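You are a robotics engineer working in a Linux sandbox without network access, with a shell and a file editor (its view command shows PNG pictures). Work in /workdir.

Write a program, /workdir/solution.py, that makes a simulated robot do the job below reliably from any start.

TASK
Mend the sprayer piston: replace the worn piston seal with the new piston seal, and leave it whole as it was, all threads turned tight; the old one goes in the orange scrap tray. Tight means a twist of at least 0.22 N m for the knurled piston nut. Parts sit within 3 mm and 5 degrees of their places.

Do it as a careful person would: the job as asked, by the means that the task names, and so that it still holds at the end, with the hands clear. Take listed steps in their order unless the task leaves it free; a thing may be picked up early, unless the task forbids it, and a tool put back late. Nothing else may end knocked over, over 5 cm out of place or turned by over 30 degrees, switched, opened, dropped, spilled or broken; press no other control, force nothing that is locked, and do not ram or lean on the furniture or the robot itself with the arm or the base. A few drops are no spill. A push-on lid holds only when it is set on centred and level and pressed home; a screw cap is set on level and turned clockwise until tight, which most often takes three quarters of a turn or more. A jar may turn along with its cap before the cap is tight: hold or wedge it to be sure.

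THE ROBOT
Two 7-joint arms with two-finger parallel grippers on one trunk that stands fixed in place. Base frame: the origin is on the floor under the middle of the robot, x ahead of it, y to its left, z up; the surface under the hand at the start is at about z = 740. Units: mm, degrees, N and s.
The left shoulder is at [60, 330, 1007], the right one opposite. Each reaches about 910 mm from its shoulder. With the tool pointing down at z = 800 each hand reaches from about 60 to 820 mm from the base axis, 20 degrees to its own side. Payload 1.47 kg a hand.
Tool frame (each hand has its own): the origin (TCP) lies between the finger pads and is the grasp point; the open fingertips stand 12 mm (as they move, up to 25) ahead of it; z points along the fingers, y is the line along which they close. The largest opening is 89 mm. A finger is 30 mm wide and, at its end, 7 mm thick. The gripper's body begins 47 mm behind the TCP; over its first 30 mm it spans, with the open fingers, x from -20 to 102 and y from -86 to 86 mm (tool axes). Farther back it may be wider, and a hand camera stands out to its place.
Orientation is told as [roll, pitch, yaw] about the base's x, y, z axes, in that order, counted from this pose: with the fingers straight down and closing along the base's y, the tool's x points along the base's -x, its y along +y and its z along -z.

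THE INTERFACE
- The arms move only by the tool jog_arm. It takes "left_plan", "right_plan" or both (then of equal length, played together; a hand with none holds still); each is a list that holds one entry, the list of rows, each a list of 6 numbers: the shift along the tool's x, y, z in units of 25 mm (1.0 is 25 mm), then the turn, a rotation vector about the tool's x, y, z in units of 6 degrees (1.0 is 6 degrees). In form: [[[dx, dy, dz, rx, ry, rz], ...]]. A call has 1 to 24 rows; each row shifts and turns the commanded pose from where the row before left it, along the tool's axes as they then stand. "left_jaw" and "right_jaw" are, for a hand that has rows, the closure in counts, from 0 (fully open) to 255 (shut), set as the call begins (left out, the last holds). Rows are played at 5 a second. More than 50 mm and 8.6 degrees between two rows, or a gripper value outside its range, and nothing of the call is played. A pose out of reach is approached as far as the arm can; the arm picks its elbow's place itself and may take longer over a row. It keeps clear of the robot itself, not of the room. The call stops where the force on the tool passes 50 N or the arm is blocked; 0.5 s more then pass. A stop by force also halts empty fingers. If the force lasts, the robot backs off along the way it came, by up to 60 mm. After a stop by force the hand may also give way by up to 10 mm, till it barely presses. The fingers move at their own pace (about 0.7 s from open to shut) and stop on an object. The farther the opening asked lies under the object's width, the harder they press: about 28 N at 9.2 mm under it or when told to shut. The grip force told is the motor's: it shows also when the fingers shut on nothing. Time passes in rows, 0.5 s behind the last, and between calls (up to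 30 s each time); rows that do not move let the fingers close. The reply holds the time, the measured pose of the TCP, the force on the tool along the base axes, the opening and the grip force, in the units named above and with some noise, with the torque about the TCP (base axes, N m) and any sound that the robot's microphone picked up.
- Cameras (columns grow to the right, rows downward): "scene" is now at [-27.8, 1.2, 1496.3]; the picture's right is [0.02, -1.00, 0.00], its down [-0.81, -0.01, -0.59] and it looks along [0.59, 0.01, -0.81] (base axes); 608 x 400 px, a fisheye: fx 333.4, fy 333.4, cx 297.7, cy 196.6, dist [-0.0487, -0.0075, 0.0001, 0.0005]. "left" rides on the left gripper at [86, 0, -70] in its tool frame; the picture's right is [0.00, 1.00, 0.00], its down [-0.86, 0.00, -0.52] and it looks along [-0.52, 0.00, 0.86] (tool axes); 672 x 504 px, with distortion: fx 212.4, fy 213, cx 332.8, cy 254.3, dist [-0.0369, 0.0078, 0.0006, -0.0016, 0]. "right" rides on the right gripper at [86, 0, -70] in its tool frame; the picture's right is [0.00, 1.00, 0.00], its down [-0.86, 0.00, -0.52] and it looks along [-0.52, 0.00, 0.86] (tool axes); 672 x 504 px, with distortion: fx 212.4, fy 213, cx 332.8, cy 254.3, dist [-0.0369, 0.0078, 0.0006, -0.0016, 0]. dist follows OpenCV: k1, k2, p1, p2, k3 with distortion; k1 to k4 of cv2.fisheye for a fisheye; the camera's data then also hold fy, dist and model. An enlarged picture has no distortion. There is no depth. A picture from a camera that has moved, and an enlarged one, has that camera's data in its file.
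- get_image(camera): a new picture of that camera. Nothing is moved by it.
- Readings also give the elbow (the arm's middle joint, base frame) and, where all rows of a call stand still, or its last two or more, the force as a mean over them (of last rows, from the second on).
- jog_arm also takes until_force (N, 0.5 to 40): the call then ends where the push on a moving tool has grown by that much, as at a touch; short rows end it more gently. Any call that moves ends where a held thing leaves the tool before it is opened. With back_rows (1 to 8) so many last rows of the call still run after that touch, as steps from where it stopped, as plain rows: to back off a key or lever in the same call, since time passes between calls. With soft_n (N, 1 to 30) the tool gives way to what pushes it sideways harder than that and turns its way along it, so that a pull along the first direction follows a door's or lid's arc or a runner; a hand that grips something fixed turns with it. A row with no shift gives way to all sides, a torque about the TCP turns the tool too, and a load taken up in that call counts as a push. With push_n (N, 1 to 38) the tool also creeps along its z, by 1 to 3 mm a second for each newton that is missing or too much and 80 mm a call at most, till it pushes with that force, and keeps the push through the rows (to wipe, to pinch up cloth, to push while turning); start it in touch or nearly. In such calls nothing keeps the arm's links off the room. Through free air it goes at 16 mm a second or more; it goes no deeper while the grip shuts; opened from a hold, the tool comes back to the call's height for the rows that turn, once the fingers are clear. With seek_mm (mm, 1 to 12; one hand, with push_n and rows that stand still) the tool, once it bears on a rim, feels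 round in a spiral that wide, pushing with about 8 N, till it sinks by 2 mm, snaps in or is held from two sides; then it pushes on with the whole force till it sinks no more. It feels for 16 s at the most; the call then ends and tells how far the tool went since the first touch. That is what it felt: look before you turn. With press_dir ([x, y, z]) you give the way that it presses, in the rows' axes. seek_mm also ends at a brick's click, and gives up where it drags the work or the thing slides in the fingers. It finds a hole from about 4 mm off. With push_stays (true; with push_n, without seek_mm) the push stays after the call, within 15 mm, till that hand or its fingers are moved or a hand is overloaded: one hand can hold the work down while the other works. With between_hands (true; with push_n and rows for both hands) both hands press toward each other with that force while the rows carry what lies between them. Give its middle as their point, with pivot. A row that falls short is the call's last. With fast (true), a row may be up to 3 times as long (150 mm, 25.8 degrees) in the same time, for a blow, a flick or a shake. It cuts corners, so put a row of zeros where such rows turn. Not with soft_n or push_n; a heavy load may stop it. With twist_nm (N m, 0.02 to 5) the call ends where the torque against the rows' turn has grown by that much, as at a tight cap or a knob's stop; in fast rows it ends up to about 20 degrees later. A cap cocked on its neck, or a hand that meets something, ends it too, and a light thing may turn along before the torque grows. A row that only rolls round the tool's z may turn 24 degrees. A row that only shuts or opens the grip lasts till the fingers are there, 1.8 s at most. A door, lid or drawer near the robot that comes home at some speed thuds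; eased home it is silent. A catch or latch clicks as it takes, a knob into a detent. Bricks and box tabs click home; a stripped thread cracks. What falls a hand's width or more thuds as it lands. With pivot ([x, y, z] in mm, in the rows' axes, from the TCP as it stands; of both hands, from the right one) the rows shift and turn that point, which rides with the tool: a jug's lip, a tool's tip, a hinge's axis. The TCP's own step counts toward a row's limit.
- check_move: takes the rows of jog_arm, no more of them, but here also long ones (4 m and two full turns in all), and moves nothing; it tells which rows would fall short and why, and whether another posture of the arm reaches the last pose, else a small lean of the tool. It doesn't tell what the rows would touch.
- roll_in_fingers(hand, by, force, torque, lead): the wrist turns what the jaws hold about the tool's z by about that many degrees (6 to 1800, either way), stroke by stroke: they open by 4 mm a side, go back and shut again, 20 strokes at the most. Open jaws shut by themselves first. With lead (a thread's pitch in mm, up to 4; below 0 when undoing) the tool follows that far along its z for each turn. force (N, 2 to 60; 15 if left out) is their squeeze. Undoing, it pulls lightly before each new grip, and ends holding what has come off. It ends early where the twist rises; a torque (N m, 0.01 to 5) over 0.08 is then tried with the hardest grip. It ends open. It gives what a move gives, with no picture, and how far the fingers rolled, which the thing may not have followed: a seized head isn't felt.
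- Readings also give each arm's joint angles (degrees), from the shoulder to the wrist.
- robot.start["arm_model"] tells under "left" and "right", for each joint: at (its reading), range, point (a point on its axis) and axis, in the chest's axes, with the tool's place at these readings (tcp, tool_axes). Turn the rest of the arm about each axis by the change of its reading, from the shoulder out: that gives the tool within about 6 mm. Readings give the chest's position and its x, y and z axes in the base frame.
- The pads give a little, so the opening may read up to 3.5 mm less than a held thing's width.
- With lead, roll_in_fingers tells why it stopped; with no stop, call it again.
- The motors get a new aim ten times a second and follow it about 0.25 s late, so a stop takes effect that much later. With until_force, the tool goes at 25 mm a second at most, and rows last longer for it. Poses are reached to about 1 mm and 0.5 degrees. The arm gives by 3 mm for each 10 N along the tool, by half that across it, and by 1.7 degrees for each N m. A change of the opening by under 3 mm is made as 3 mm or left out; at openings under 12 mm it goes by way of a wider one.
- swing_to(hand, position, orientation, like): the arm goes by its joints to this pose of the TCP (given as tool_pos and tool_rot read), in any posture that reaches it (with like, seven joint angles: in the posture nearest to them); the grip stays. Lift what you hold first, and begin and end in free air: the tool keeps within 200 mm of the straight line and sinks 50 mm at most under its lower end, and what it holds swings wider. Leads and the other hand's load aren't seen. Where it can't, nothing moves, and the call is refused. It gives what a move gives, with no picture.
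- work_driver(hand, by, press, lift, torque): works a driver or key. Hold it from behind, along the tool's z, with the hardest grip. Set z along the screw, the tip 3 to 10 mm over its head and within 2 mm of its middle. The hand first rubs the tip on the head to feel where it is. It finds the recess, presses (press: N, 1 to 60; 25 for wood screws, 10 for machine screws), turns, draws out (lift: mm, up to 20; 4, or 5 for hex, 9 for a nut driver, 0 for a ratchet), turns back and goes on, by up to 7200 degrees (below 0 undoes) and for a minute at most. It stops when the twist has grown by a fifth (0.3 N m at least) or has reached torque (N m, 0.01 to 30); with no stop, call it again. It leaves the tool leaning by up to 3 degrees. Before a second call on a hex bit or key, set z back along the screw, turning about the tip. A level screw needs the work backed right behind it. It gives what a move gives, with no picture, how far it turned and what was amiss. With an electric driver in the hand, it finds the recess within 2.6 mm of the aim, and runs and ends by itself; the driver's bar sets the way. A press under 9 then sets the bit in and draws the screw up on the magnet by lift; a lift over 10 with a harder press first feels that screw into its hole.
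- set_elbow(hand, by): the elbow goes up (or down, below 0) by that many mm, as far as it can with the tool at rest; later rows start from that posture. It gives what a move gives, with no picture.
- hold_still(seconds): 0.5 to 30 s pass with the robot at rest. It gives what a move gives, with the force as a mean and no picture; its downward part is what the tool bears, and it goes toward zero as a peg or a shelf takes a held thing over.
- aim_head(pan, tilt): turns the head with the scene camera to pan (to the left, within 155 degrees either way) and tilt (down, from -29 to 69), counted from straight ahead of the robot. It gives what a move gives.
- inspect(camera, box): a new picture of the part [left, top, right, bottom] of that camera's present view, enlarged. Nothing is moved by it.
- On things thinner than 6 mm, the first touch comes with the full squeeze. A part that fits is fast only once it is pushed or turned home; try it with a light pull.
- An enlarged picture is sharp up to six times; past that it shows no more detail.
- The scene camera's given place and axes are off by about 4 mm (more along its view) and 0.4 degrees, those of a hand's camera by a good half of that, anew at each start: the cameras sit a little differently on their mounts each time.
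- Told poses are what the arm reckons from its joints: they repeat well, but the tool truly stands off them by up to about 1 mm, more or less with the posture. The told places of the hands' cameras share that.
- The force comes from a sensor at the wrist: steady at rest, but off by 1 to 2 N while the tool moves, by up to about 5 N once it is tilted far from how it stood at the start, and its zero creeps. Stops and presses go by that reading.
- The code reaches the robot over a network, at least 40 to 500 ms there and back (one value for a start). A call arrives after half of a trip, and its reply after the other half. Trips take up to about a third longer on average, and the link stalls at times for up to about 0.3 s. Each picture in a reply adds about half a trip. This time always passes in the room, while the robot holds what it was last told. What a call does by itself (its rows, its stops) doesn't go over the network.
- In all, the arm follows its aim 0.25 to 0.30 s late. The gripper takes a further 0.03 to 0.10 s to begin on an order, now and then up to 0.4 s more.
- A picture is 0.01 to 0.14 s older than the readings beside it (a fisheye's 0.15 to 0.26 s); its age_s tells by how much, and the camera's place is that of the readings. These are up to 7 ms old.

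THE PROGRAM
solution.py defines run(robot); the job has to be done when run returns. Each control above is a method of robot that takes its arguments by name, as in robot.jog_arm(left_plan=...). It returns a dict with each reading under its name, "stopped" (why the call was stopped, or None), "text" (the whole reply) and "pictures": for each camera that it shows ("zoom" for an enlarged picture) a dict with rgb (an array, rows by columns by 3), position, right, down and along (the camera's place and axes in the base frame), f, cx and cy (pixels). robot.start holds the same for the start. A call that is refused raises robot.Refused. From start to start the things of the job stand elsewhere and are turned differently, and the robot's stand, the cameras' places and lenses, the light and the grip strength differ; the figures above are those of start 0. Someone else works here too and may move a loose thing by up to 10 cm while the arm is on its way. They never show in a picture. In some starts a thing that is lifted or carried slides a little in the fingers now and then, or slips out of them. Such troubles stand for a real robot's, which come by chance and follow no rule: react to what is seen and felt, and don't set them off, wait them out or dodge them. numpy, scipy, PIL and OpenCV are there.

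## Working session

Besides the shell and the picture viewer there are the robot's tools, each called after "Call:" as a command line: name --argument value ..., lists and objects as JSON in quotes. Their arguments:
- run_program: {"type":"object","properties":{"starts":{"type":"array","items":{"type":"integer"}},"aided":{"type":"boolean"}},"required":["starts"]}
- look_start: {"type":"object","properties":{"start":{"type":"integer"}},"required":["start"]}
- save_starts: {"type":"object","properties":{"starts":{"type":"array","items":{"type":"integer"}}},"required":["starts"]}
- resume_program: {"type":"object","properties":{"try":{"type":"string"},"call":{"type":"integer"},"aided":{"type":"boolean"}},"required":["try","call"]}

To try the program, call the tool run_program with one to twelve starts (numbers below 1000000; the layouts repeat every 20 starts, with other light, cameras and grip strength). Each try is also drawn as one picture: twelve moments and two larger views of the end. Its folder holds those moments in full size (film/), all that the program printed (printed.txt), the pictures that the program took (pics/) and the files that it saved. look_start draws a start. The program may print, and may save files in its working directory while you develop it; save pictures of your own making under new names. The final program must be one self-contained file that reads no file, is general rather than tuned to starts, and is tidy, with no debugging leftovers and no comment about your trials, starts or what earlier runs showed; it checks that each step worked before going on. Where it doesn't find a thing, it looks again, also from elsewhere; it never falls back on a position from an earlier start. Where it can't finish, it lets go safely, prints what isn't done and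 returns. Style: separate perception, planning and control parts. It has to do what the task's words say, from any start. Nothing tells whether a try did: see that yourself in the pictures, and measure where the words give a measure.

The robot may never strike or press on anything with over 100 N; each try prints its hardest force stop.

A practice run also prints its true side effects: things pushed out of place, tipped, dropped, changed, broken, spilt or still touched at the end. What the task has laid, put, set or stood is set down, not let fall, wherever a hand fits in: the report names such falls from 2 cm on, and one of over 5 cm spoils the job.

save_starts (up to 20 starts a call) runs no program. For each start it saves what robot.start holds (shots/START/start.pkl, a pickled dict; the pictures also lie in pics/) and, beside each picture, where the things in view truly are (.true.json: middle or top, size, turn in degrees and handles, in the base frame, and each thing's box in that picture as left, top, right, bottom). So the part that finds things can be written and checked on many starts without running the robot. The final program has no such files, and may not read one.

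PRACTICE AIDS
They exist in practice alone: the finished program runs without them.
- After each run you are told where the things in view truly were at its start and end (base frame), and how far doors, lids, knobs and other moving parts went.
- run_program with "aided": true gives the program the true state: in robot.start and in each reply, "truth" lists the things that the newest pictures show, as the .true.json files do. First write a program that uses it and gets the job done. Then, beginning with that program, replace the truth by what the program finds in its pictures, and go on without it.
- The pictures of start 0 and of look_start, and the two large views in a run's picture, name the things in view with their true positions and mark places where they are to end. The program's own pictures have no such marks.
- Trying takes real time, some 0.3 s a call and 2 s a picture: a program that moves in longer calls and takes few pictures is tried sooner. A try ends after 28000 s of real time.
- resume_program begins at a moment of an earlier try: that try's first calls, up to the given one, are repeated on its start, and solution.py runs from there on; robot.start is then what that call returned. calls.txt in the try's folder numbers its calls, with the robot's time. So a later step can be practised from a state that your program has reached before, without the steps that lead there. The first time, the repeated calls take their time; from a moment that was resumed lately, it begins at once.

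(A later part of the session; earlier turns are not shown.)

View /workdir/v/a.png

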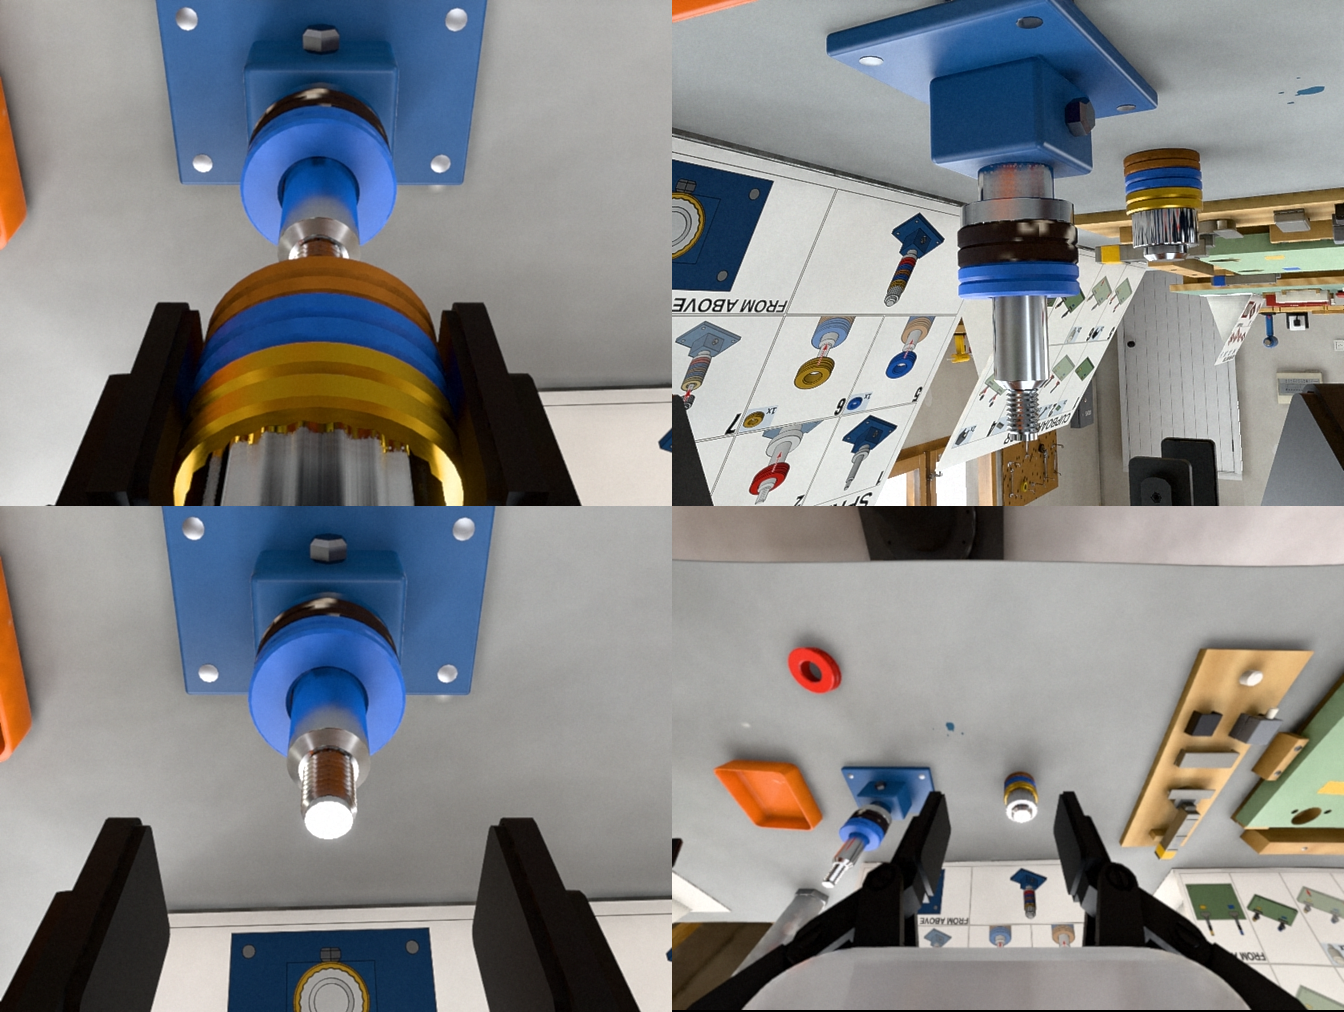

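```bash
cd /workdir && cat > camlib.py <<'EOF'
import json, numpy as np, cv2
from PIL import Image
def load(path):
    p=json.load(open(path+'.json')); p={k:(np.array(v,float) if isinstance(v,list) else v) for k,v in p.items()}
    p['rgb']=np.array(Image.open(path+'.png').convert('RGB')); return p
def proj(p,X):
    X=np.asarray(X,float); d=X-p['position']
    x,y,z=d@p['right'],d@p['down'],d@p['along']
    a,b=x/z,y/z
    m=p.get('model')
    if m=='radial':
        k1,k2,p1,p2,k3=p['dist']; r2=a*a+b*b; g=1+k1*r2+k2*r2**2+k3*r2**3
        a,b=a*g+2*p1*a*b+p2*(r2+2*a*a), b*g+p1*(r2+2*b*b)+2*p2*a*b
    elif m=='fisheye':
        k=p['dist']; r=np.hypot(a,b)+1e-12; t=np.arctan(r); td=t*(1+k[0]*t**2+k[1]*t**4+k[2]*t**6+k[3]*t**8); a,b=a*td/r,b*td/r
    return np.stack([p['f']*a+p['cx'],p.get('fy',p['f'])*b+p['cy']],-1)
def circ(c,r,z,n=90):
    t=np.linspace(0,2*np.pi,n); return np.stack([c[0]+r*np.cos(t),c[1]+r*np.sin(t),np.full(n,z)],-1)
def draw(p,curves,s=2,col=(0,255,0)):
    im=cv2.resize(p['rgb'],None,fx=s,fy=s,interpolation=cv2.INTER_CUBIC)
    for C in curves:
        uv=(proj(p,C)+0.5)*s-0.5
        for q in uv: cv2.circle(im,(int(round(q[0])),int(round(q[1]))),0,col,-1)
    return im
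EOF
python3 -c "
from camlib import *
p=load('runs/006_start0/pics/199_zoom'); q=load('runs/006_start0/pics/202_zoom')
c=(490,70)
cs=[circ(c,22,802),circ(c,22,827),circ(c,10,827),circ(c,10,857),circ(c,6,861),circ(c,6,876),circ(c,22,794)]
rect=lambda a,b,z:np.concatenate([np.linspace([c[0]+sx*a,c[1]+sy*b,z],[c[0]+tx*a,c[1]+ty*b,z],60) for (sx,sy),(tx,ty) in zip([(-1,-1),(1,-1),(1,1),(-1,1)],[(1,-1),(1,1),(-1,1),(-1,-1)])])
cs+=[rect(40,60,748),rect(22,26,780)]
a=draw(p,cs)[:,250:1050]; b=draw(q,cs)[:,300:1050]
Image.fromarray(np.hstack([a,b])).save('v/a.png')
print(p['position'],q['position'],p['f'],q['f'])
"
```

```text
[ 378.  -168.3  838.9] [404.6  68.7 985.2] 711.6 625.1
```

View /workdir/v/a.png

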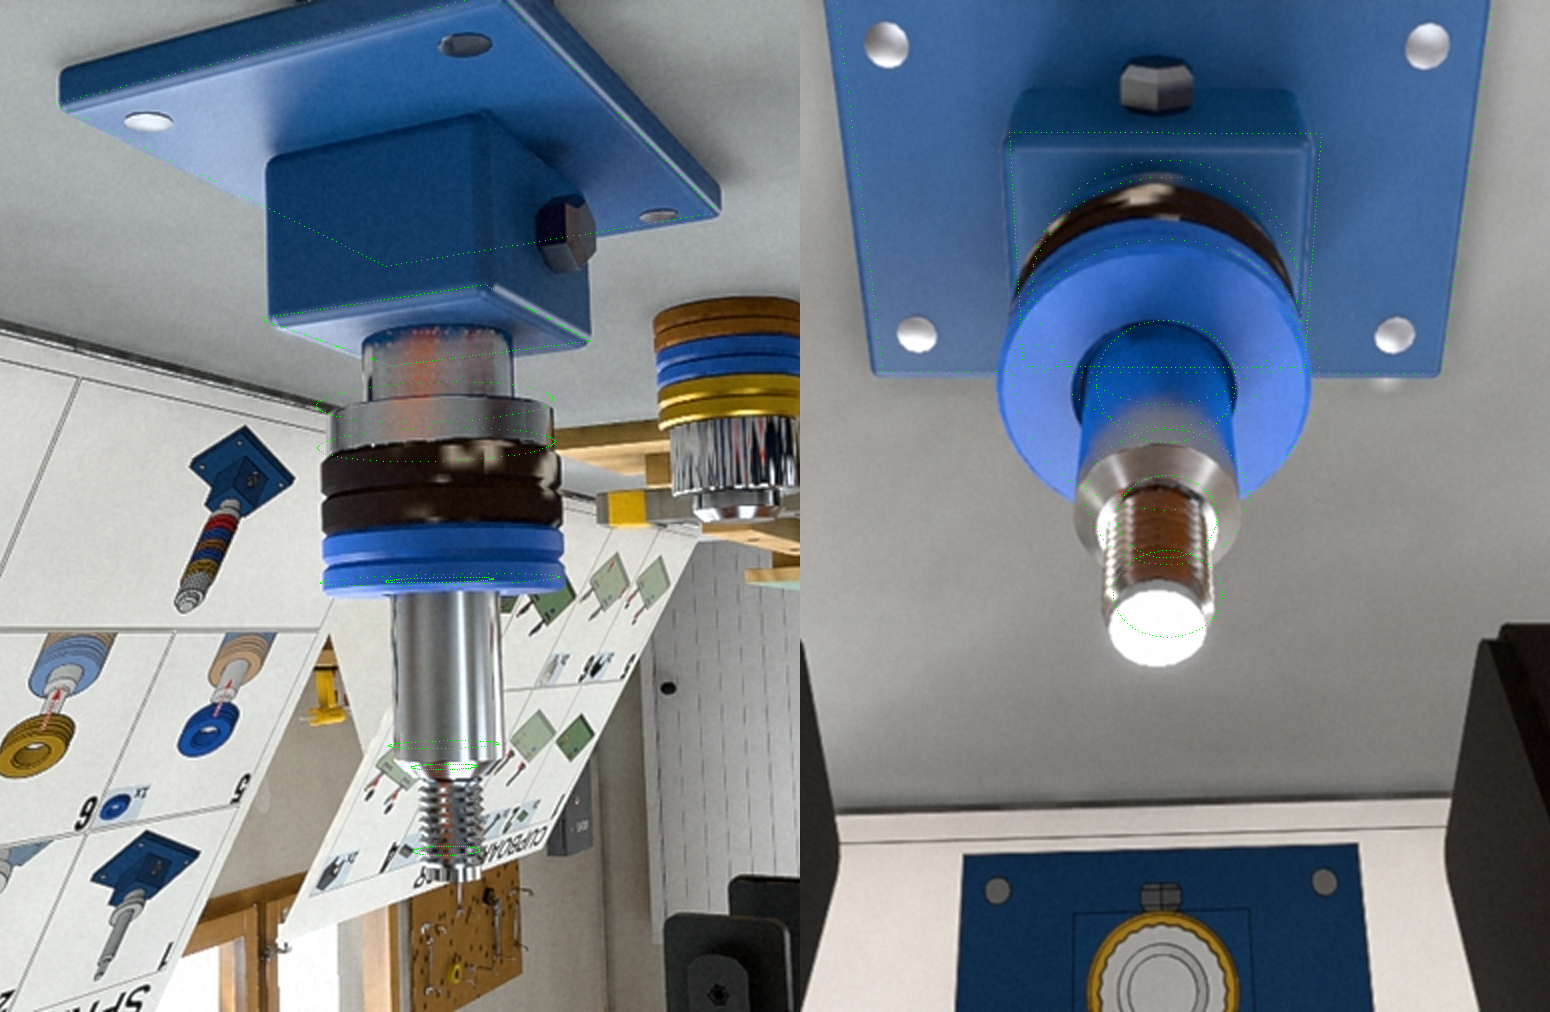

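```bash
cd /workdir && cat > lib2.py <<'EOF'
import numpy as np, cv2, time
from scipy.spatial.transform import Rotation as Rot
R0=np.diag([-1.,1.,-1.])
def rpy2R(rpy): return Rot.from_euler('xyz',rpy,degrees=True).as_matrix()@R0
T0=time.time()
Z=[0]*6
STD=('tool_pos','tool_rot','force','torque','gripper_width','joint angles','elbow')
class Arm:
    def __init__(s,robot,h):
        s.r=robot; s.h=h; s.last=robot.start; s.yaw=0.; s.sync()
    def sync(s):
        s.p=s.pos.copy(); s.R=rpy2R(s.last[s.h+'_tool_rot'])
        y=s.last[s.h+'_tool_rot'][2]; s.yaw+=(y-s.yaw+180)%360-180
    @property
    def pos(s): return np.array(s.last[s.h+'_tool_pos'],float)
    @property
    def F(s): return np.array(s.last[s.h+'_force'],float)
    @property
    def w(s): return s.last[s.h+'_gripper_width']
    def jog(s,rows,jaw=None,**kw):
        a={s.h+'_plan':[[[float(v) for v in r] for r in rows]]}
        if jaw is not None: a[s.h+'_jaw']=int(jaw)
        j0=s.last[s.h+'_joint angles'][6]
        s.last=r=s.r.jog_arm(**a,**kw)
        if r['stopped'] or 'push_n' in kw or 'soft_n' in kw:
            s.yaw+=(r[s.h+'_joint angles'][6]-j0)*(1 if s.h=='left' else -1); s.sync()
        else:
            for row in rows:
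                s.p=s.p+s.R@np.array(row[:3])*25; s.R=s.R@Rot.from_rotvec(np.array(row[3:])*6.,degrees=True).as_matrix(); s.yaw-=row[5]*6
        return r
    def rows(s,p,yaw,step,ang):
        d=np.array(p,float)-s.p; out=[]
        R1=rpy2R((0,0,s.yaw)); rv=Rot.from_matrix(s.R.T@R1).as_rotvec(degrees=True)
        dy=yaw-s.yaw
        n=max(1,int(np.ceil(max(np.linalg.norm(d)/step,abs(dy)/ang))))
        Rc=s.R
        if np.linalg.norm(rv)>0.02: out.append([0,0,0]+list(rv/6)); Rc=R1
        dR=Rot.from_rotvec([0,0,-dy/n],degrees=True).as_matrix()
        for i in range(n):
            out.append(list(Rc.T@d/n/25)+[0,0,-dy/n/6]); Rc=Rc@dR
        return out
    def move(s,p,yaw=0,jaw=None,step=45.,ang=23.,pre=0,still=0,tag=None,**kw):
        rows=[Z]*pre+s.rows(p,yaw,step,ang)+[Z]*still
        for i in range(0,len(rows),24):
            r=s.jog(rows[i:i+24],jaw,**kw)
            if r['stopped']: break
        if tag is not None or r['stopped']: s.show(tag or '')
        if np.linalg.norm(s.pos-s.p)>4 and np.linalg.norm(s.F)<3:
            s.show('SHORT %s'%s.p); s.sync()
        return r
    def grip(s,jaw): return s.jog([Z],jaw)
    def hold(s,t=.5): s.last=s.r.hold_still(seconds=t); return s.last
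    def show(s,tag=''):
        r=s.last;h=s.h
        ex=[l for l in r['text'].split('\n') if not l.startswith(('chest','head','time','stopped')) and not l.split(':')[0].endswith(STD) and 'joints allow' not in l]
        print(tag,'t',r['time'],'(%d)'%(time.time()-T0),r[h+'_tool_pos'],r[h+'_tool_rot'],'F',r[h+'_force'],'T',r[h+'_torque'],'w',r[h+'_gripper_width'],r[h+'_finger_force'],(r['stopped'] or '')[:70],ex or '')
def tr(r,n):
    o=[t for t in r.get('truth',[]) if n in t['name']]
    for t in o: print('     TRUE',t['name'],t.get('centre'),t.get('yaw'),t.get('tilt'))
    return o
EOF
cat lib2.py > solution.py && cat >> solution.py <<'EOF'
BOX=[250,215,420,385]
def run(robot):
    L=Arm(robot,'left'); Rr=Arm(robot,'right')
    Rr.move([300,-330,1100]); L.move([300,330,1100])
    robot.aim_head(pan=0,tilt=52)
    r=robot.get_image(camera='scene')
    tru=r['truth']+robot.start['truth']
    g=lambda n:np.array([t for t in tru if t['name']==n][0]['centre'][:2])
    S=g('knurled piston nut'); N=g('new piston seal'); TR=g('orange scrap tray')
    c=S+[2.5,-2]
    L.move([*c,950],jaw=85,still=1)
    robot.get_image(camera='left'); robot.inspect(camera='left',box=[250,150,420,320])
    L.move([*c,922],jaw=255,pre=2)
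    L.move([*c,905],step=1.5,until_force=3,tag='touch')
    L.move([*c,925]); L.grip(90)
    z=888.5
    L.move([*c,z],step=15)
    L.jog([Z]*4,175); L.show('grip0')
    L.jog([Z]*4,soft_n=1); L.show('soft0')
    c[1]=L.pos[1]
    L.move([*c,z],90,jaw=105,pre=2)
    L.jog([Z]*4,175); L.show('grip90')
    L.jog([Z]*4,soft_n=1); L.show('soft90')
    c[0]=L.pos[0]
    L.move([*c,z],-10,jaw=105,pre=2)
    for i in range(10):
        if i==0:
            L.grip(175); L.move([*c,z],-8,ang=.5,still=3,tag='break'); L.move([*c,z],0,ang=2,still=3,tag='break')
        z+=1.75*320/360
        L.move([*c,z],310,jaw=175,pre=3,tag='turned')
        if i>=6:
            L.move([*c,z+4],310,step=2,still=2,tag='pull')
            if L.F[2]>-3.5: break
        L.move([*c,z],-10,jaw=105,pre=2)
    L.move([*c,935],310,step=10,tag='up')
    L.move([*c,935],0)
    r=robot.inspect(camera='left',box=BOX); tr(r,'nut')
    spots=[S+d for d in [(-10,150),(-90,150),(-170,150),(-10,250),(-90,250),(-170,250)]]
    def put(xy,zc,yaw=0,op=90):
        L.move([*xy,915],yaw); 
        L.move([*xy,zc+12],yaw)
        L.move([*xy,zc-6],yaw,step=2,until_force=4,tag='down')
        L.move([*xy,915],yaw,jaw=op,pre=3)
    put(spots[0],768,op=100)
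    zs=[849,838,827,816,802]; up=[2,2,2,2,8]
    for k,zb in enumerate(zs):
        L.move([*c,915],jaw=90)
        L.move([*c,zb+up[k]+23.6+6],step=25)
        L.move([*c,zb+up[k]+23.6],step=2,until_force=5,tag='at')
        L.grip(165); L.show('grip')
        L.jog([[0,0,-3/25,0,0,0]]*2+[Z]*2); L.show('lift')
        L.move([*c,920],step=12,tag='up')
        r=robot.inspect(camera='left',box=BOX)
        if k<4: put(spots[k+1],740+up[k]+23.6)
        elif np.hypot(*(TR-[60,330]))<690: put(TR,744+up[k]+23.6,op=105)
        else: put(spots[5],740+up[k]+23.6)
    robot.get_image(camera='left')
    def fetch(xy,u,yaw=0):
        L.move([*xy,915],yaw,jaw=70)
        if np.linalg.norm(xy-S)>140: L.move([*xy,830],yaw)
        robot.get_image(camera='left')
        L.move([*xy,740+u+23.6+15],yaw,step=25)
        L.move([*xy,740+u+23.6],yaw,step=3,until_force=5)
        L.grip(170); L.show('got')
        L.move([*xy,925],yaw,step=30)
        robot.inspect(camera='left',box=BOX)
        L.move([*c,925],0)
    offs=[(0,0),(2,0),(0,2),(3,-3),(0,0)]
    for k,(xy,zb,u) in enumerate([(N,802,8)]+[(spots[4-j],zs[3-j],2) for j in range(4)]):
        d=N-S
        fetch(xy,u,yaw=70 if (k==0 and d[0]>30 and abs(d[1])<70) else 0)
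        q=c+offs[k]
        L.move([*q,882+u+23.6])
        r=L.move([*q,zb+u+23.6-4],step=4,until_force=8,tag='insert%d'%k)
        print('    gap',L.pos[2]-(zb+u+23.6))
        if L.pos[2]-(zb+u+23.6)>2:
            L.move([*q,zb+u+23.6-2],step=2,soft_n=2,tag='soft'); q=L.pos[:2]
        L.move([*q,915],jaw=90,pre=3)
    r=robot.inspect(camera='left',box=[250,170,420,340]); tr(r,'ring'); tr(r,'gland'); tr(r,'seal')
    fetch(spots[0],3.5)
    robot.inspect(camera='left',box=BOX)
    q=c+[1,0]
    L.move([*c,925],310)
    L.move([*q,912],310)
    L.move([*q,893],310,step=1.5,until_force=4,tag='nut on')
    z=L.pos[2]-1
    for i in range(11):
        z-=1.75*320/360
        r=L.move([*c,z],-10,jaw=175,pre=3,tag='screw',twist_nm=0.15)
        if r['stopped']: break
        L.move([*c,z],310,jaw=105,pre=2)
    for i in range(8):
        L.move(L.p,L.yaw-2,ang=.5,still=4,tag='tight')
        if abs(L.last['left_torque'][2])>0.45: break
    L.hold(1); L.show('held')
    L.move([*c,950],L.yaw,jaw=90,pre=3); L.move([*c,950],0)
    r=robot.inspect(camera='left',box=[250,150,420,320]); tr(r,'nut')
EOF
```

```text
(no output)
```

Call:
run_program --starts '[0,13,15]' --aided true

```text
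start 0: the program ran to its end; ended at 380 s after 195 calls; force stops 1, the hardest at 50 N; side effects: none; picture: runs/007_start0/film.png
truly, at the start (base frame, mm): new piston seal middle [328.0, 33.0, 747.0], turned -145.0 degrees; blue packing ring middle [490.0, 70.0, 821.0], turned -90.0 degrees; leather packing ring middle [490.0, 70.0, 832.0], turned -90.0 degrees; blue packing ring middle [490.0, 70.0, 843.0], turned -90.0 degrees; brass gland middle [490.0, 70.0, 855.0], turned -90.0 degrees; knurled piston nut middle [490.0, 70.0, 875.0], turned -90.0 degrees; worn piston seal middle [490.0, 70.0, 809.0], turned -90.0 degrees; scrap top [495.0, -100.0, 744.0], turned 176.0 degrees; orange scrap tray middle [495.0, -100.0, 752.0], turned 176.0 degrees
truly, at the end (base frame, mm): new piston seal middle [490.0, 70.0, 809.0], turned -145.0 degrees; blue packing ring middle [490.0, 70.0, 821.0], turned -104.0 degrees; leather packing ring middle [490.0, 70.0, 832.0], turned -104.0 degrees; blue packing ring middle [490.0, 70.0, 843.0], turned -115.0 degrees; brass gland middle [490.0, 70.0, 855.0], turned -127.0 degrees; knurled piston nut middle [397.0, 206.0, 754.0], turned 41.0 degrees; worn piston seal middle [494.0, -100.0, 751.0], turned -90.0 degrees; scrap top [496.0, -100.0, 744.0], turned 176.0 degrees; orange scrap tray middle [496.0, -100.0, 752.0], turned 176.0 degrees; leaflet middle [751.0, 176.0, 873.0], turned -88.0 degrees; white sample box right front ear middle [320.0, -491.0, 741.0], turned to -0.0 degrees (shut 90.0, open 0.0); white sample box inner wall middle [425.0, -439.0, 741.0], turned to 0.0 degrees (shut 90.0, open 0.0); white sample box wall top middle [425.0, -466.0, 741.0], turned to -0.0 degrees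 (shut 90.0, open 0.0); white sample box front wall middle [425.0, -493.0, 741.0], turned to -0.0 degrees (shut 90.0, open 0.0); sprayer pump barrel middle [804.0, -207.0, 815.0], turned -60.0 degrees; arm cover middle [380.0, 456.0, 757.0], turned -90.0 degrees
truly, parts that move: white sample box right front ear turns from 90 (shut) to 0 (open) degrees: -0 at the start, -0 to -0 on the way, -0 at the end; white sample box inner wall turns from 90 (shut) to 0 (open) degrees: 0 at the start, 0 to 0 on the way, 0 at the end; white sample box wall top turns from 90 (shut) to 0 (open) degrees: -0 at the start, -0 to -0 on the way, -0 at the end; white sample box front wall turns from 90 (shut) to 0 (open) degrees: -0 at the start, -0 to -0 on the way, -0 at the end; white sample box right side turns from 90 (shut) to 0 (open) degrees: 0 at the start, 0 to 0 on the way, 0 at the end; white sample box left front ear turns from 90 (shut) to 0 (open) degrees: -0 at the start, -0 to -0 on the way, -0 at the end
.0, 70.0, 855.0] -90.0 0
     TRUE new piston seal [490.0, 70.0, 809.0] -145.0 0
     TRUE worn piston seal [494.0, -100.0, 751.0] -90.0 0
got t 305.7 (985) [480.9, 220.6, 767.2] [0.0, -0.1, -0.1] F [-0.1, 0.2, 0.3] T [-0.02, -0.01, 0.01] w 29.2 0.1  
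nut on t 318.8 (1017) [491.1, 71.2, 892.5] [0.1, 0.2, -50.1] F [-0.1, 0.1, 0.2] T [-0.01, -0.01, 0.01] w 29.2 0.1  
screw t 322.8 (1026) [490.2, 71.5, 889.0] [0.0, -0.3, -10.2] F [-0.1, 0.4, 0.3] T [-0.05, -0.01, 0.0] w 29.2 0.2  
screw t 331.3 (1048) [489.9, 70.1, 888.8] [0.0, -0.1, -10.4] F [0.3, -0.4, 0.4] T [0.05, 0.04, 0.01] w 28.5 0.0  
screw t 339.9 (1070) [490.6, 71.1, 887.1] [0.2, -0.2, -10.3] F [0.1, 0.5, 0.0] T [-0.05, 0.02, -0.01] w 28.5 0.2  
screw t 348.4 (1104) [490.1, 70.7, 885.9] [-0.1, -0.2, -10.3] F [-0.8, 0.7, 2.0] T [0.05, -0.04, 0.0] w 28.5 1.8  
screw t 355.3 (1142) [489.2, 70.1, 886.7] [0.1, 0.0, -156.9] F [0.1, 0.3, 1.0] T [-0.06, 0.03, 0.01] w 28.5 0.1 stopped in row 10 (left hand): the force on the tool passed its limit  ['stops so far: 1, the hardest at 50 N']
tight t 357.8 (1153) [489.1, 70.3, 886.6] [0.1, 0.0, -158.8] F [0.1, 0.0, 0.2] T [0.0, 0.01, 0.01] w 28.5 0.2  ['stops so far: 1, the hardest at 50 N']
tight t 360.0 (1160) [489.0, 70.3, 886.5] [0.0, 0.0, -160.9] F [0.3, 0.2, 0.1] T [-0.01, 0.04, 0.02] w 28.5 0.1  ['stops so far: 1, the hardest at 50 N']
tight t 362.3 (1165) [488.9, 70.4, 886.4] [0.0, 0.0, -163.0] F [0.4, 0.1, 0.2] T [0.0, 0.05, 0.01] w 28.5 0.2  ['stops so far: 1, the hardest at 50 N']
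tight t 364.6 (1171) [488.9, 70.6, 886.2] [0.0, 0.0, -164.8] F [0.1, -0.1, 0.1] T [0.02, 0.02, 0.01] w 28.5 0.1  ['stops so far: 1, the hardest at 50 N']
tight t 366.8 (1176) [489.1, 70.7, 886.1] [0.0, 0.1, -166.7] F [-0.2, 0.1, -0.1] T [-0.01, -0.03, 0.0] w 28.5 0.1  ['stops so far: 1, the hardest at 50 N']
tight t 369.1 (1182) [489.0, 70.7, 886.1] [-0.1, 0.1, -168.8] F [0.0, 0.2, 0.0] T [-0.03, -0.01, 0.01] w 28.5 0.0  ['stops so far: 1, the hardest at 50 N']
tight t 371.3 (1187) [489.2, 70.6, 886.2] [-0.1, 0.1, -170.9] F [0.2, 0.1, 0.0] T [-0.01, 0.03, 0.01] w 28.5 0.0  ['stops so far: 1, the hardest at 50 N']
tight t 373.6 (1192) [489.2, 70.7, 886.2] [-0.1, 0.1, -173.0] F [-0.1, 0.5, -0.1] T [-0.07, -0.02, 0.02] w 28.5 0.1  ['stops so far: 1, the hardest at 50 N']
held t 375.2 (1196) [489.2, 70.7, 886.2] [-0.1, 0.1, -173.0] F [0.1, 0.3, 0.0] T [-0.05, 0.01, 0.02] w 28.5 0.0  ['stops so far: 1, the hardest at 50 N']
     TRUE knurled piston nut [397.0, 206.0, 754.0] 41.0 0

start 13: the program ran to its end; ended at 436 s after 200 calls; force stops 0; side effects: none; picture: runs/007_start13/film.png
truly, at the start (base frame, mm): new piston seal middle [412.0, 69.0, 747.0], turned -108.0 degrees; blue packing ring middle [540.0, 120.0, 821.0], turned -90.0 degrees; leather packing ring middle [540.0, 120.0, 832.0], turned -90.0 degrees; blue packing ring middle [540.0, 120.0, 843.0], turned -90.0 degrees; brass gland middle [540.0, 120.0, 855.0], turned -90.0 degrees; knurled piston nut middle [540.0, 120.0, 875.0], turned -90.0 degrees; worn piston seal middle [540.0, 120.0, 809.0], turned -90.0 degrees; scrap top [603.0, -62.0, 744.0], turned -119.0 degrees; orange scrap tray middle [603.0, -62.0, 752.0], turned -119.0 degrees; arm cover middle [430.0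, 506.0, 757.0], turned -90.0 degrees; leaflet middle [801.0, 159.0, 873.0], turned -86.0 degrees
truly, at the end (base frame, mm): new piston seal middle [540.0, 120.0, 809.0], turned -107.0 degrees; blue packing ring middle [540.0, 120.0, 821.0], turned -89.0 degrees; leather packing ring middle [540.0, 121.0, 832.0], turned -89.0 degrees; blue packing ring middle [540.0, 120.0, 843.0], turned -90.0 degrees; brass gland middle [540.0, 120.0, 855.0], turned -90.0 degrees; knurled piston nut middle [540.0, 120.0, 875.0], turned -13.0 degrees; worn piston seal middle [603.0, -62.0, 751.0], turned -90.0 degrees; scrap top [603.0, -62.0, 744.0], turned -119.0 degrees; orange scrap tray middle [603.0, -62.0, 752.0], turned -119.0 degrees; leaflet middle [801.0, 159.0, 873.0], turned -86.0 degrees; white sample box right front ear middle [370.0, -441.0, 741.0], turned to -0.0 degrees (shut 90.0, open 0.0); white sample box inner wall middle [475.0, -389.0, 741.0], turned to 0.0 degrees (shut 90.0, open 0.0); white sample box wall top middle [475.0, -416.0, 741.0], turned to -0.0 degrees (shut 90.0, open 0.0); white sample box front wall middle [475.0, -443.0, 741.0], turned to -0.0 degrees (shut 90.0, open 0.0); white sample box right side middle [370.0, -548.0, 741.0], turned to 0.0 degrees (shut 90.0, open 0.0); sprayer pump barrel middle [854.0, -157.0, 815.0], turned -60.0 degrees
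truly, parts that move: white sample box right front ear turns from 90 (shut) to 0 (open) degrees: -0 at the start, -0 to -0 on the way, -0 at the end; white sample box inner wall turns from 90 (shut) to 0 (open) degrees: 0 at the start, 0 to 0 on the way, 0 at the end; white sample box wall top turns from 90 (shut) to 0 (open) degrees: -0 at the start, -0 to -0 on the way, -0 at the end; white sample box front wall turns from 90 (shut) to 0 (open) degrees: -0 at the start, -0 to -0 on the way, -0 at the end; white sample box right side turns from 90 (shut) to 0 (open) degrees: 0 at the start, 0 to 0 on the way, 0 at the end; white sample box left front ear turns from 90 (shut) to 0 (open) degrees: -0 at the start, -0 to -0 on the way, -0 at the end
 [540.0, 120.0, 809.0] -108.0 0
     TRUE worn piston seal [603.0, -62.0, 751.0] -90.0 0
got t 331.1 (1049) [529.7, 269.8, 766.8] [-0.2, -0.1, 0.4] F [0.6, -0.2, -0.3] T [0.04, 0.03, 0.0] w 36.0 28.1  
nut on t 342.7 (1107) [541.7, 119.9, 902.6] [-0.1, 0.0, -50.1] F [-0.9, -0.3, -0.6] T [0.01, -0.01, 0.0] w 36.0 27.2 stopped in row 9 (left hand): the force on the tool changed by as much 
screw t 347.1 (1127) [540.4, 120.7, 900.2] [0.0, 0.1, -9.6] F [0.2, 0.0, -2.1] T [-0.01, 0.03, 0.0] w 36.0 26.6  
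screw t 356.8 (1162) [539.7, 120.2, 898.2] [0.0, -0.2, -9.8] F [1.0, -1.2, -0.3] T [0.01, -0.06, -0.04] w 36.9 24.5  
screw t 365.6 (1193) [539.6, 120.2, 897.9] [0.0, -0.3, -9.7] F [0.6, -0.9, -0.3] T [0.01, -0.02, -0.01] w 36.9 22.6  
screw t 375.3 (1233) [540.3, 120.2, 897.2] [0.0, -0.2, -9.8] F [-0.8, 0.1, 2.2] T [0.02, 0.03, -0.03] w 35.6 22.5  
screw t 384.5 (1267) [539.8, 120.0, 894.5] [0.1, -0.2, -9.9] F [-0.4, -0.1, -0.2] T [0.02, -0.03, 0.02] w 36.9 25.3  
screw t 393.4 (1298) [540.0, 120.1, 892.9] [-0.1, -0.2, -9.7] F [-0.1, -0.5, -0.2] T [0.03, 0.04, -0.04] w 36.9 22.5  
screw t 402.3 (1335) [539.7, 120.2, 891.7] [0.0, -0.2, -9.9] F [-0.3, 0.0, -0.3] T [-0.1, 0.05, -0.03] w 35.6 28.3  
screw t 411.1 (1373) [540.1, 120.5, 890.7] [-0.2, 0.0, 15.0] F [0.0, 1.0, -0.2] T [-0.16, -0.08, -0.27] w 36.9 27.7 stopped in row 17 (left hand): the torque grew by the amount asked; th 
tight t 413.8 (1395) [540.5, 120.4, 890.8] [0.2, -0.1, 13.4] F [0.5, -0.6, -0.3] T [-0.09, -0.05, 0.07] w 36.9 26.9  
tight t 416.2 (1418) [540.2, 120.3, 890.8] [0.1, -0.1, 11.5] F [-0.3, 0.1, 0.1] T [0.0, -0.05, 0.19] w 36.9 26.8  
tight t 418.6 (1440) [540.3, 120.3, 890.7] [0.1, -0.1, 9.3] F [0.2, 0.2, -0.3] T [-0.09, -0.02, 0.11] w 36.9 26.1  
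tight t 421.0 (1462) [540.0, 120.3, 890.7] [0.1, -0.3, 7.2] F [3.0, -0.8, -0.3] T [-0.14, -0.11, -0.1] w 36.3 25.6  
tight t 423.4 (1482) [540.2, 120.3, 890.7] [0.1, 0.3, 5.2] F [0.3, 0.4, -0.3] T [-0.26, -0.1, -0.08] w 36.0 25.5  
tight t 425.9 (1504) [540.3, 120.3, 890.7] [0.1, 0.3, 3.0] F [-0.2, 0.0, 0.3] T [0.19, 0.04, -0.03] w 36.0 23.9  
tight t 428.3 (1526) [540.5, 120.3, 890.7] [0.1, 0.3, 1.7] F [0.0, -0.4, -0.3] T [-0.07, -0.04, 0.26] w 35.6 24.2  
tight t 430.7 (1548) [540.2, 120.2, 890.6] [0.2, 0.3, -0.1] F [-0.3, 0.1, 0.1] T [-0.12, 0.05, 0.36] w 36.0 24.4  
held t 432.5 (1563) [540.2, 120.2, 890.6] [0.2, 0.3, -0.3] F [-0.3, -0.3, -0.2] T [0.16, -0.07, 0.47] w 36.0 24.4  
     TRUE knurled piston nut [540.0, 120.0, 875.0] -13.0 0

start 15: the program crashed; ended at 242 s after 99 calls; force stops 0; side effects: none; picture: runs/007_start15/film.png
truly, at the start (base frame, mm): new piston seal middle [698.0, 108.0, 747.0], turned 6.0 degrees; blue packing ring middle [590.0, 120.0, 821.0], turned -90.0 degrees; leather packing ring middle [590.0, 120.0, 832.0], turned -90.0 degrees; blue packing ring middle [590.0, 120.0, 843.0], turned -90.0 degrees; brass gland middle [590.0, 120.0, 855.0], turned -90.0 degrees; knurled piston nut middle [590.0, 120.0, 875.0], turned -90.0 degrees; worn piston seal middle [590.0, 120.0, 809.0], turned -90.0 degrees; scrap top [543.0, -65.0, 744.0], turned -79.0 degrees; orange scrap tray middle [543.0, -65.0, 752.0], turned -79.0 degrees; arm cover middle [480.0, 506.0, 757.0], turned -90.0 degrees; door buffer middle [430.0, 535.0, 752.0], turned -90.0 degrees
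truly, at the end (base frame, mm): new piston seal middle [698.0, 108.0, 747.0], turned 6.0 degrees; blue packing ring middle [500.0, 370.0, 745.0], turned -90.0 degrees; leather packing ring middle [580.0, 371.0, 745.0], turned -90.0 degrees; blue packing ring middle [421.0, 270.0, 745.0], turned -90.0 degrees; brass gland middle [500.0, 271.0, 746.0], turned -90.0 degrees; knurled piston nut middle [580.0, 271.0, 754.0], turned 40.0 degrees; worn piston seal middle [544.0, -64.0, 751.0], turned -90.0 degrees; scrap top [543.0, -65.0, 744.0], turned -79.0 degrees; orange scrap tray middle [543.0, -65.0, 752.0], turned -79.0 degrees; white sample box inner wall middle [525.0, -389.0, 741.0], turned to 0.0 degrees (shut 90.0, open 0.0); sprayer pump barrel middle [904.0, -157.0, 815.0], turned -60.0 degrees; white sample box wall top middle [525.0, -416.0, 741.0], turned to -0.0 degrees (shut 90.0, open 0.0); leaflet middle [876.0, 139.0, 873.0], turned -80.0 degrees; white sample box right front ear middle [420.0, -441.0, 741.0], turned to -0.0 degrees (shut 90.0, open 0.0); yellow sample block middle [700.0, -410.0, 749.0], turned -86.0 degrees; white sample box front wall middle [525.0, -443.0, 741.0], turned to -0.0 degrees (shut 90.0, open 0.0)
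truly, parts that move: white sample box right front ear turns from 90 (shut) to 0 (open) degrees: -0 at the start, -0 to -0 on the way, -0 at the end; white sample box inner wall turns from 90 (shut) to 0 (open) degrees: 0 at the start, 0 to 0 on the way, 0 at the end; white sample box wall top turns from 90 (shut) to 0 (open) degrees: -0 at the start, -0 to -0 on the way, -0 at the end; white sample box right side turns from 90 (shut) to 0 (open) degrees: 0 at the start, 0 to 0 on the way, 0 at the end; white sample box front wall turns from 90 (shut) to 0 (open) degrees: -0 at the start, -0 to -0 on the way, -0 at the end; white sample box left front ear turns from 90 (shut) to 0 (open) degrees: -0 at the start, -0 to -0 on the way, -0 at the end
0.5, 920.3] [-0.1, -0.3, -0.1] F [-0.1, -0.1, 0.0] T [0.0, -0.01, 0.01] w 44.0 27.9  
down t 187.8 (617) [579.0, 370.6, 765.8] [-0.1, -0.3, -0.1] F [-0.1, -0.2, 0.6] T [0.02, -0.03, 0.0] w 44.0 27.8 stopped in row 10 (left hand): the force on the tool changed by as muc 
at t 198.1 (638) [590.5, 119.1, 841.2] [-0.1, 0.2, -0.1] F [-0.2, -0.2, -0.1] T [0.03, -0.03, 0.01] w 58.0 0.0  
grip t 199.6 (642) [590.7, 119.7, 841.1] [-0.1, 0.2, -0.1] F [-0.2, 0.2, 0.0] T [-0.03, -0.04, -0.01] w 44.0 27.7  
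lift t 201.5 (647) [590.6, 119.7, 847.9] [-0.1, 0.2, -0.1] F [0.0, -0.1, 0.1] T [0.02, 0.01, 0.0] w 44.0 28.0  
up t 203.9 (656) [590.1, 119.4, 919.7] [-0.1, 0.2, -0.2] F [-0.2, 0.0, -0.2] T [0.0, -0.02, 0.0] w 44.0 27.5  
down t 212.0 (686) [500.2, 369.7, 765.2] [0.0, 0.2, -0.1] F [-0.3, 0.0, 0.5] T [0.04, -0.02, 0.01] w 44.0 27.9 stopped in row 10 (left hand): the force on the tool changed by as muc 
at t 222.5 (707) [590.2, 120.4, 832.7] [0.0, -0.1, 0.1] F [0.1, -0.1, 0.1] T [0.01, 0.02, 0.0] w 58.0 0.0  
grip t 223.9 (711) [590.2, 120.4, 833.0] [0.0, -0.1, 0.1] F [0.0, -0.3, 0.2] T [0.02, 0.01, 0.0] w 44.0 28.2  
lift t 225.8 (717) [589.9, 120.3, 839.6] [0.0, -0.1, 0.1] F [0.1, -0.1, 0.0] T [0.01, 0.03, 0.0] w 44.0 28.0  
up t 228.4 (724) [590.0, 120.1, 919.9] [-0.1, -0.1, 0.1] F [0.0, -0.2, -0.1] T [0.01, 0.01, 0.0] w 44.0 28.1  
down t 236.4 (750) [544.2, -64.0, 774.9] [0.0, -0.1, 0.1] F [-0.1, -0.3, 0.4] T [0.04, -0.01, 0.0] w 44.0 27.8 stopped in row 9 (left hand): the force on the tool changed by as much 
Traceback (most recent call last):
  File "solution.py", line 131, in run
    fetch(xy,u,yaw=70 if (k==0 and d[0]>30 and abs(d[1])<70) else 0)
    ~~~~~^^^^^^^^^^^^^^^^^^^^^^^^^^^^^^^^^^^^^^^^^^^^^^^^^^^^^^^^^^^
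  File "solution.py", line 119, in fetch
    L.move([*xy,915],yaw,jaw=70)
    ~~~~~~^^^^^^^^^^^^^^^^^^^^^^
  File "solution.py", line 45, in move
    r=s.jog(rows[i:i+24],jaw,**kw)
  File "solution.py", line 24, in jog
    s.last=r=s.r.jog_arm(**a,**kw)
             ~~~~~~~~~~~^^^^^^^^^^
Refused: row 1 steps farther than a row can; nothing moved
```

```bash
cd /workdir && ls runs
```

```text
002_start0
003_start0
004_start0
005_start0
006_start0
007_start0
007_start13
007_start15
```

```bash
cd /workdir && cut -c1-165 runs/007_start0/printed.txt | sed 's/stopped in row/S/; s/(left hand): the//' | grep -v '^at\|^grip t\|^lift\|TRUE\|^tight\|^screw' | head -70
```

```text
touch t 13.5 (43) [492.9, 67.3, 912.9] [0.1, 0.0, 0.0] F [0.0, -0.2, 0.5] T [0.04, 0.0, 0.01] w 0.0 21.7 S 8  force on the tool changed 
grip0 t 19.1 (67) [492.8, 70.5, 888.1] [0.2, 0.1, 0.2] F [-0.4, 3.2, 0.9] T [0.07, 0.05, 0.12] w 36.8 24.0  
soft0 t 20.6 (78) [492.8, 70.5, 888.1] [0.2, 0.0, 0.2] F [0.5, 2.4, 0.0] T [0.03, 0.0, 0.18] w 36.8 23.2  
grip90 t 24.9 (98) [490.0, 69.8, 889.2] [0.2, 0.3, 89.6] F [-4.6, 0.5, 0.6] T [0.03, -0.12, 0.04] w 36.8 25.0  
soft90 t 26.3 (108) [490.0, 69.8, 889.2] [0.2, 0.3, 89.6] F [-0.7, -0.4, 0.0] T [-0.02, 0.09, -0.06] w 36.8 24.6  
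break t 32.1 (140) [490.4, 70.0, 889.8] [0.3, 0.0, -8.1] F [0.4, -0.2, 0.0] T [0.0, 0.05, -0.06] w 36.5 23.9  
break t 34.4 (158) [490.4, 70.1, 889.8] [0.3, 0.0, 0.2] F [-0.9, 0.5, 1.1] T [0.02, 0.02, 0.04] w 36.5 24.4  
turned t 38.4 (183) [490.0, 70.0, 891.5] [0.0, 0.0, -49.8] F [-0.1, -0.9, 1.8] T [-0.14, 0.13, 0.02] w 36.5 23.3  
turned t 46.9 (211) [489.9, 70.4, 892.1] [0.0, 0.1, -49.6] F [-0.5, -0.5, -0.1] T [0.12, -0.17, 0.03] w 36.8 24.1  
turned t 55.5 (236) [490.0, 70.2, 894.1] [0.1, 0.1, -49.9] F [-0.3, -0.1, 0.6] T [-0.03, -0.04, -0.04] w 36.5 23.5  
turned t 63.8 (261) [490.1, 70.3, 895.0] [-0.2, -0.1, -50.0] F [-0.1, -1.2, -0.6] T [0.03, -0.04, 0.01] w 36.5 22.1  
turned t 72.3 (286) [490.4, 70.2, 896.5] [-0.1, -0.2, -49.6] F [0.1, -2.2, -1.0] T [-0.09, 0.02, -0.02] w 36.8 24.2  
turned t 81.0 (310) [490.2, 70.4, 898.2] [0.0, 0.1, -49.9] F [0.4, -1.7, -0.1] T [-0.05, 0.05, -0.02] w 36.5 23.6  
turned t 89.5 (334) [490.6, 70.6, 899.0] [-0.1, 0.1, -49.9] F [-0.1, 0.0, -0.8] T [-0.03, 0.0, 0.0] w 36.5 22.1  
pull t 91.2 (339) [490.2, 70.6, 902.9] [0.0, 0.1, -49.9] F [-0.1, -0.3, -1.8] T [0.05, -0.02, -0.01] w 36.5 22.2  
up t 92.6 (345) [490.3, 70.4, 934.5] [0.0, 0.1, -50.0] F [-0.2, 0.1, -1.5] T [-0.02, -0.03, -0.01] w 36.5 22.4  
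down t 101.8 (379) [480.1, 220.3, 767.7] [0.0, 0.1, 0.0] F [0.1, 0.1, 0.1] T [-0.03, 0.02, 0.0] w 36.5 22.0 S 9  force on the tool chang
up t 112.6 (413) [490.3, 70.4, 919.6] [0.1, 0.0, 0.0] F [0.1, 0.0, -1.3] T [0.0, 0.01, 0.0] w 44.0 27.6  
down t 119.8 (437) [400.3, 219.6, 765.4] [0.0, 0.0, 0.0] F [-0.1, 0.3, 0.1] T [0.04, -0.05, 0.0] w 44.0 28.1 S 9  force on the tool chan
up t 130.0 (465) [489.8, 70.8, 920.6] [0.1, 0.0, 0.0] F [0.6, -0.1, 0.1] T [0.03, 0.07, 0.01] w 44.0 27.9  
down t 137.5 (490) [319.8, 219.3, 765.3] [0.0, 0.0, 0.0] F [0.0, 0.2, 0.5] T [-0.01, 0.01, 0.01] w 44.0 27.4 S 9  force on the tool chan
up t 150.0 (520) [490.1, 71.1, 919.6] [0.1, 0.0, 0.0] F [0.2, 0.1, -0.3] T [-0.01, 0.03, 0.0] w 44.0 28.1  
down t 156.3 (539) [479.1, 320.5, 766.0] [0.1, 0.0, 0.0] F [0.1, 0.0, 0.2] T [0.01, 0.01, 0.01] w 44.0 28.0 S 9  force on the tool chang
up t 168.0 (568) [490.4, 71.1, 919.4] [0.1, 0.0, 0.0] F [0.1, 0.0, -0.1] T [0.0, 0.02, 0.0] w 44.0 28.0  
down t 174.2 (588) [399.7, 319.9, 765.3] [0.1, 0.0, 0.0] F [0.1, -0.1, 0.4] T [0.0, 0.02, 0.01] w 44.0 27.7 S 8  force on the tool chang
up t 187.7 (619) [490.9, 71.6, 920.5] [-0.1, 0.0, 0.1] F [0.2, -0.1, -0.2] T [0.01, 0.02, 0.0] w 44.0 27.9  
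SHORT [ 495. -100.  915.] t 189.5 (626) [497.7, -91.7, 917.0] [-0.3, 0.2, 0.6] F [0.3, -0.1, -0.3] T [-0.01, 0.06, 0.01] w 44.0 27.8  ['left hand out of reach, appro
down t 193.5 (637) [495.2, -100.4, 776.4] [0.0, -0.4, 0.0] F [0.0, 0.2, 0.5] T [-0.02, 0.01, 0.0] w 44.0 27.8 S 9  force on the tool cha
SHORT [ 495. -100.  915.] t 195.5 (643) [496.2, -98.6, 825.4] [-0.1, 0.2, 0.0] F [0.2, -0.1, -0.1] T [0.0, 0.03, 0.01] w 52.8 0.0  ['left hand out of reach, approach
got t 203.0 (663) [328.4, 33.1, 771.4] [0.0, 0.2, 0.0] F [-0.1, 0.0, 0.2] T [0.01, 0.02, 0.0] w 43.5 27.8  
insert0 t 213.4 (700) [490.5, 70.2, 833.4] [0.0, 0.0, -0.1] F [0.1, -0.1, 0.6] T [0.02, 0.01, -0.01] w 43.5 27.5 S 21  force on the tool
    gap -0.20000000000004547
got t 223.9 (723) [399.9, 320.5, 767.0] [-0.1, 0.0, -0.1] F [0.0, 0.0, 0.4] T [0.0, 0.0, 0.0] w 44.0 28.0  
insert1 t 231.6 (748) [491.4, 70.2, 881.8] [-0.1, 0.0, -0.1] F [-0.3, 0.1, 0.0] T [-0.02, -0.05, 0.0] w 44.0 27.8 S 10  force on the too
    gap 40.19999999999993
soft t 236.8 (768) [490.9, 70.0, 842.9] [-0.1, -0.2, -0.1] F [-0.7, 0.7, 5.4] T [0.15, 0.09, 0.03] w 44.0 27.8  
got t 246.6 (792) [479.2, 320.9, 764.4] [0.4, 0.1, 0.0] F [0.0, 0.2, 0.5] T [-0.01, -0.01, 0.0] w 44.0 28.7  
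insert2 t 257.0 (828) [489.8, 70.6, 851.4] [0.2, 0.0, -0.1] F [1.2, -2.8, -0.2] T [-0.04, -0.01, 0.02] w 44.0 27.9 S 15  force on the to
    gap -1.2000000000000455
got t 266.2 (851) [319.7, 221.6, 766.3] [0.2, 0.0, 0.2] F [0.0, -0.1, 0.5] T [0.02, 0.02, 0.01] w 44.0 27.4  
insert3 t 275.0 (884) [492.9, 69.6, 881.2] [0.2, 0.0, 0.2] F [-0.1, 0.4, 0.4] T [-0.02, 0.02, 0.01] w 44.0 27.9 S 9  force on the tool c
    gap 17.600000000000023
soft t 277.9 (896) [492.3, 69.9, 872.6] [0.7, 0.2, -0.2] F [-1.8, 4.6, 19.0] T [0.07, 0.05, 0.02] w 44.0 27.5  
SHORT [492.3  69.9 915. ] t 280.4 (902) [491.0, 70.5, 903.8] [0.1, 0.6, 0.2] F [0.2, 0.1, 0.2] T [-0.01, 0.04, 0.02] w 57.5 0.0  
got t 287.6 (919) [400.5, 220.8, 765.2] [0.0, -0.1, -0.2] F [-0.2, 0.1, 0.5] T [-0.02, 0.01, 0.0] w 44.0 27.3  
insert4 t 294.7 (949) [490.6, 70.4, 874.2] [0.0, -0.1, -0.1] F [-0.4, 1.4, 5.2] T [0.05, 0.07, 0.01] w 44.0 28.1  
    gap -0.39999999999997726
got t 305.7 (985) [480.9, 220.6, 767.2] [0.0, -0.1, -0.1] F [-0.1, 0.2, 0.3] T [-0.02, -0.01, 0.01] w 29.2 0.1  
nut on t 318.8 (1017) [491.1, 71.2, 892.5] [0.1, 0.2, -50.1] F [-0.1, 0.1, 0.2] T [-0.01, -0.01, 0.01] w 29.2 0.1  
held t 375.2 (1196) [489.2, 70.7, 886.2] [-0.1, 0.1, -173.0] F [0.1, 0.3, 0.0] T [-0.05, 0.01, 0.02] w 28.5 0.0  ['stops so far: 1, the hardest at 50 N']
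```

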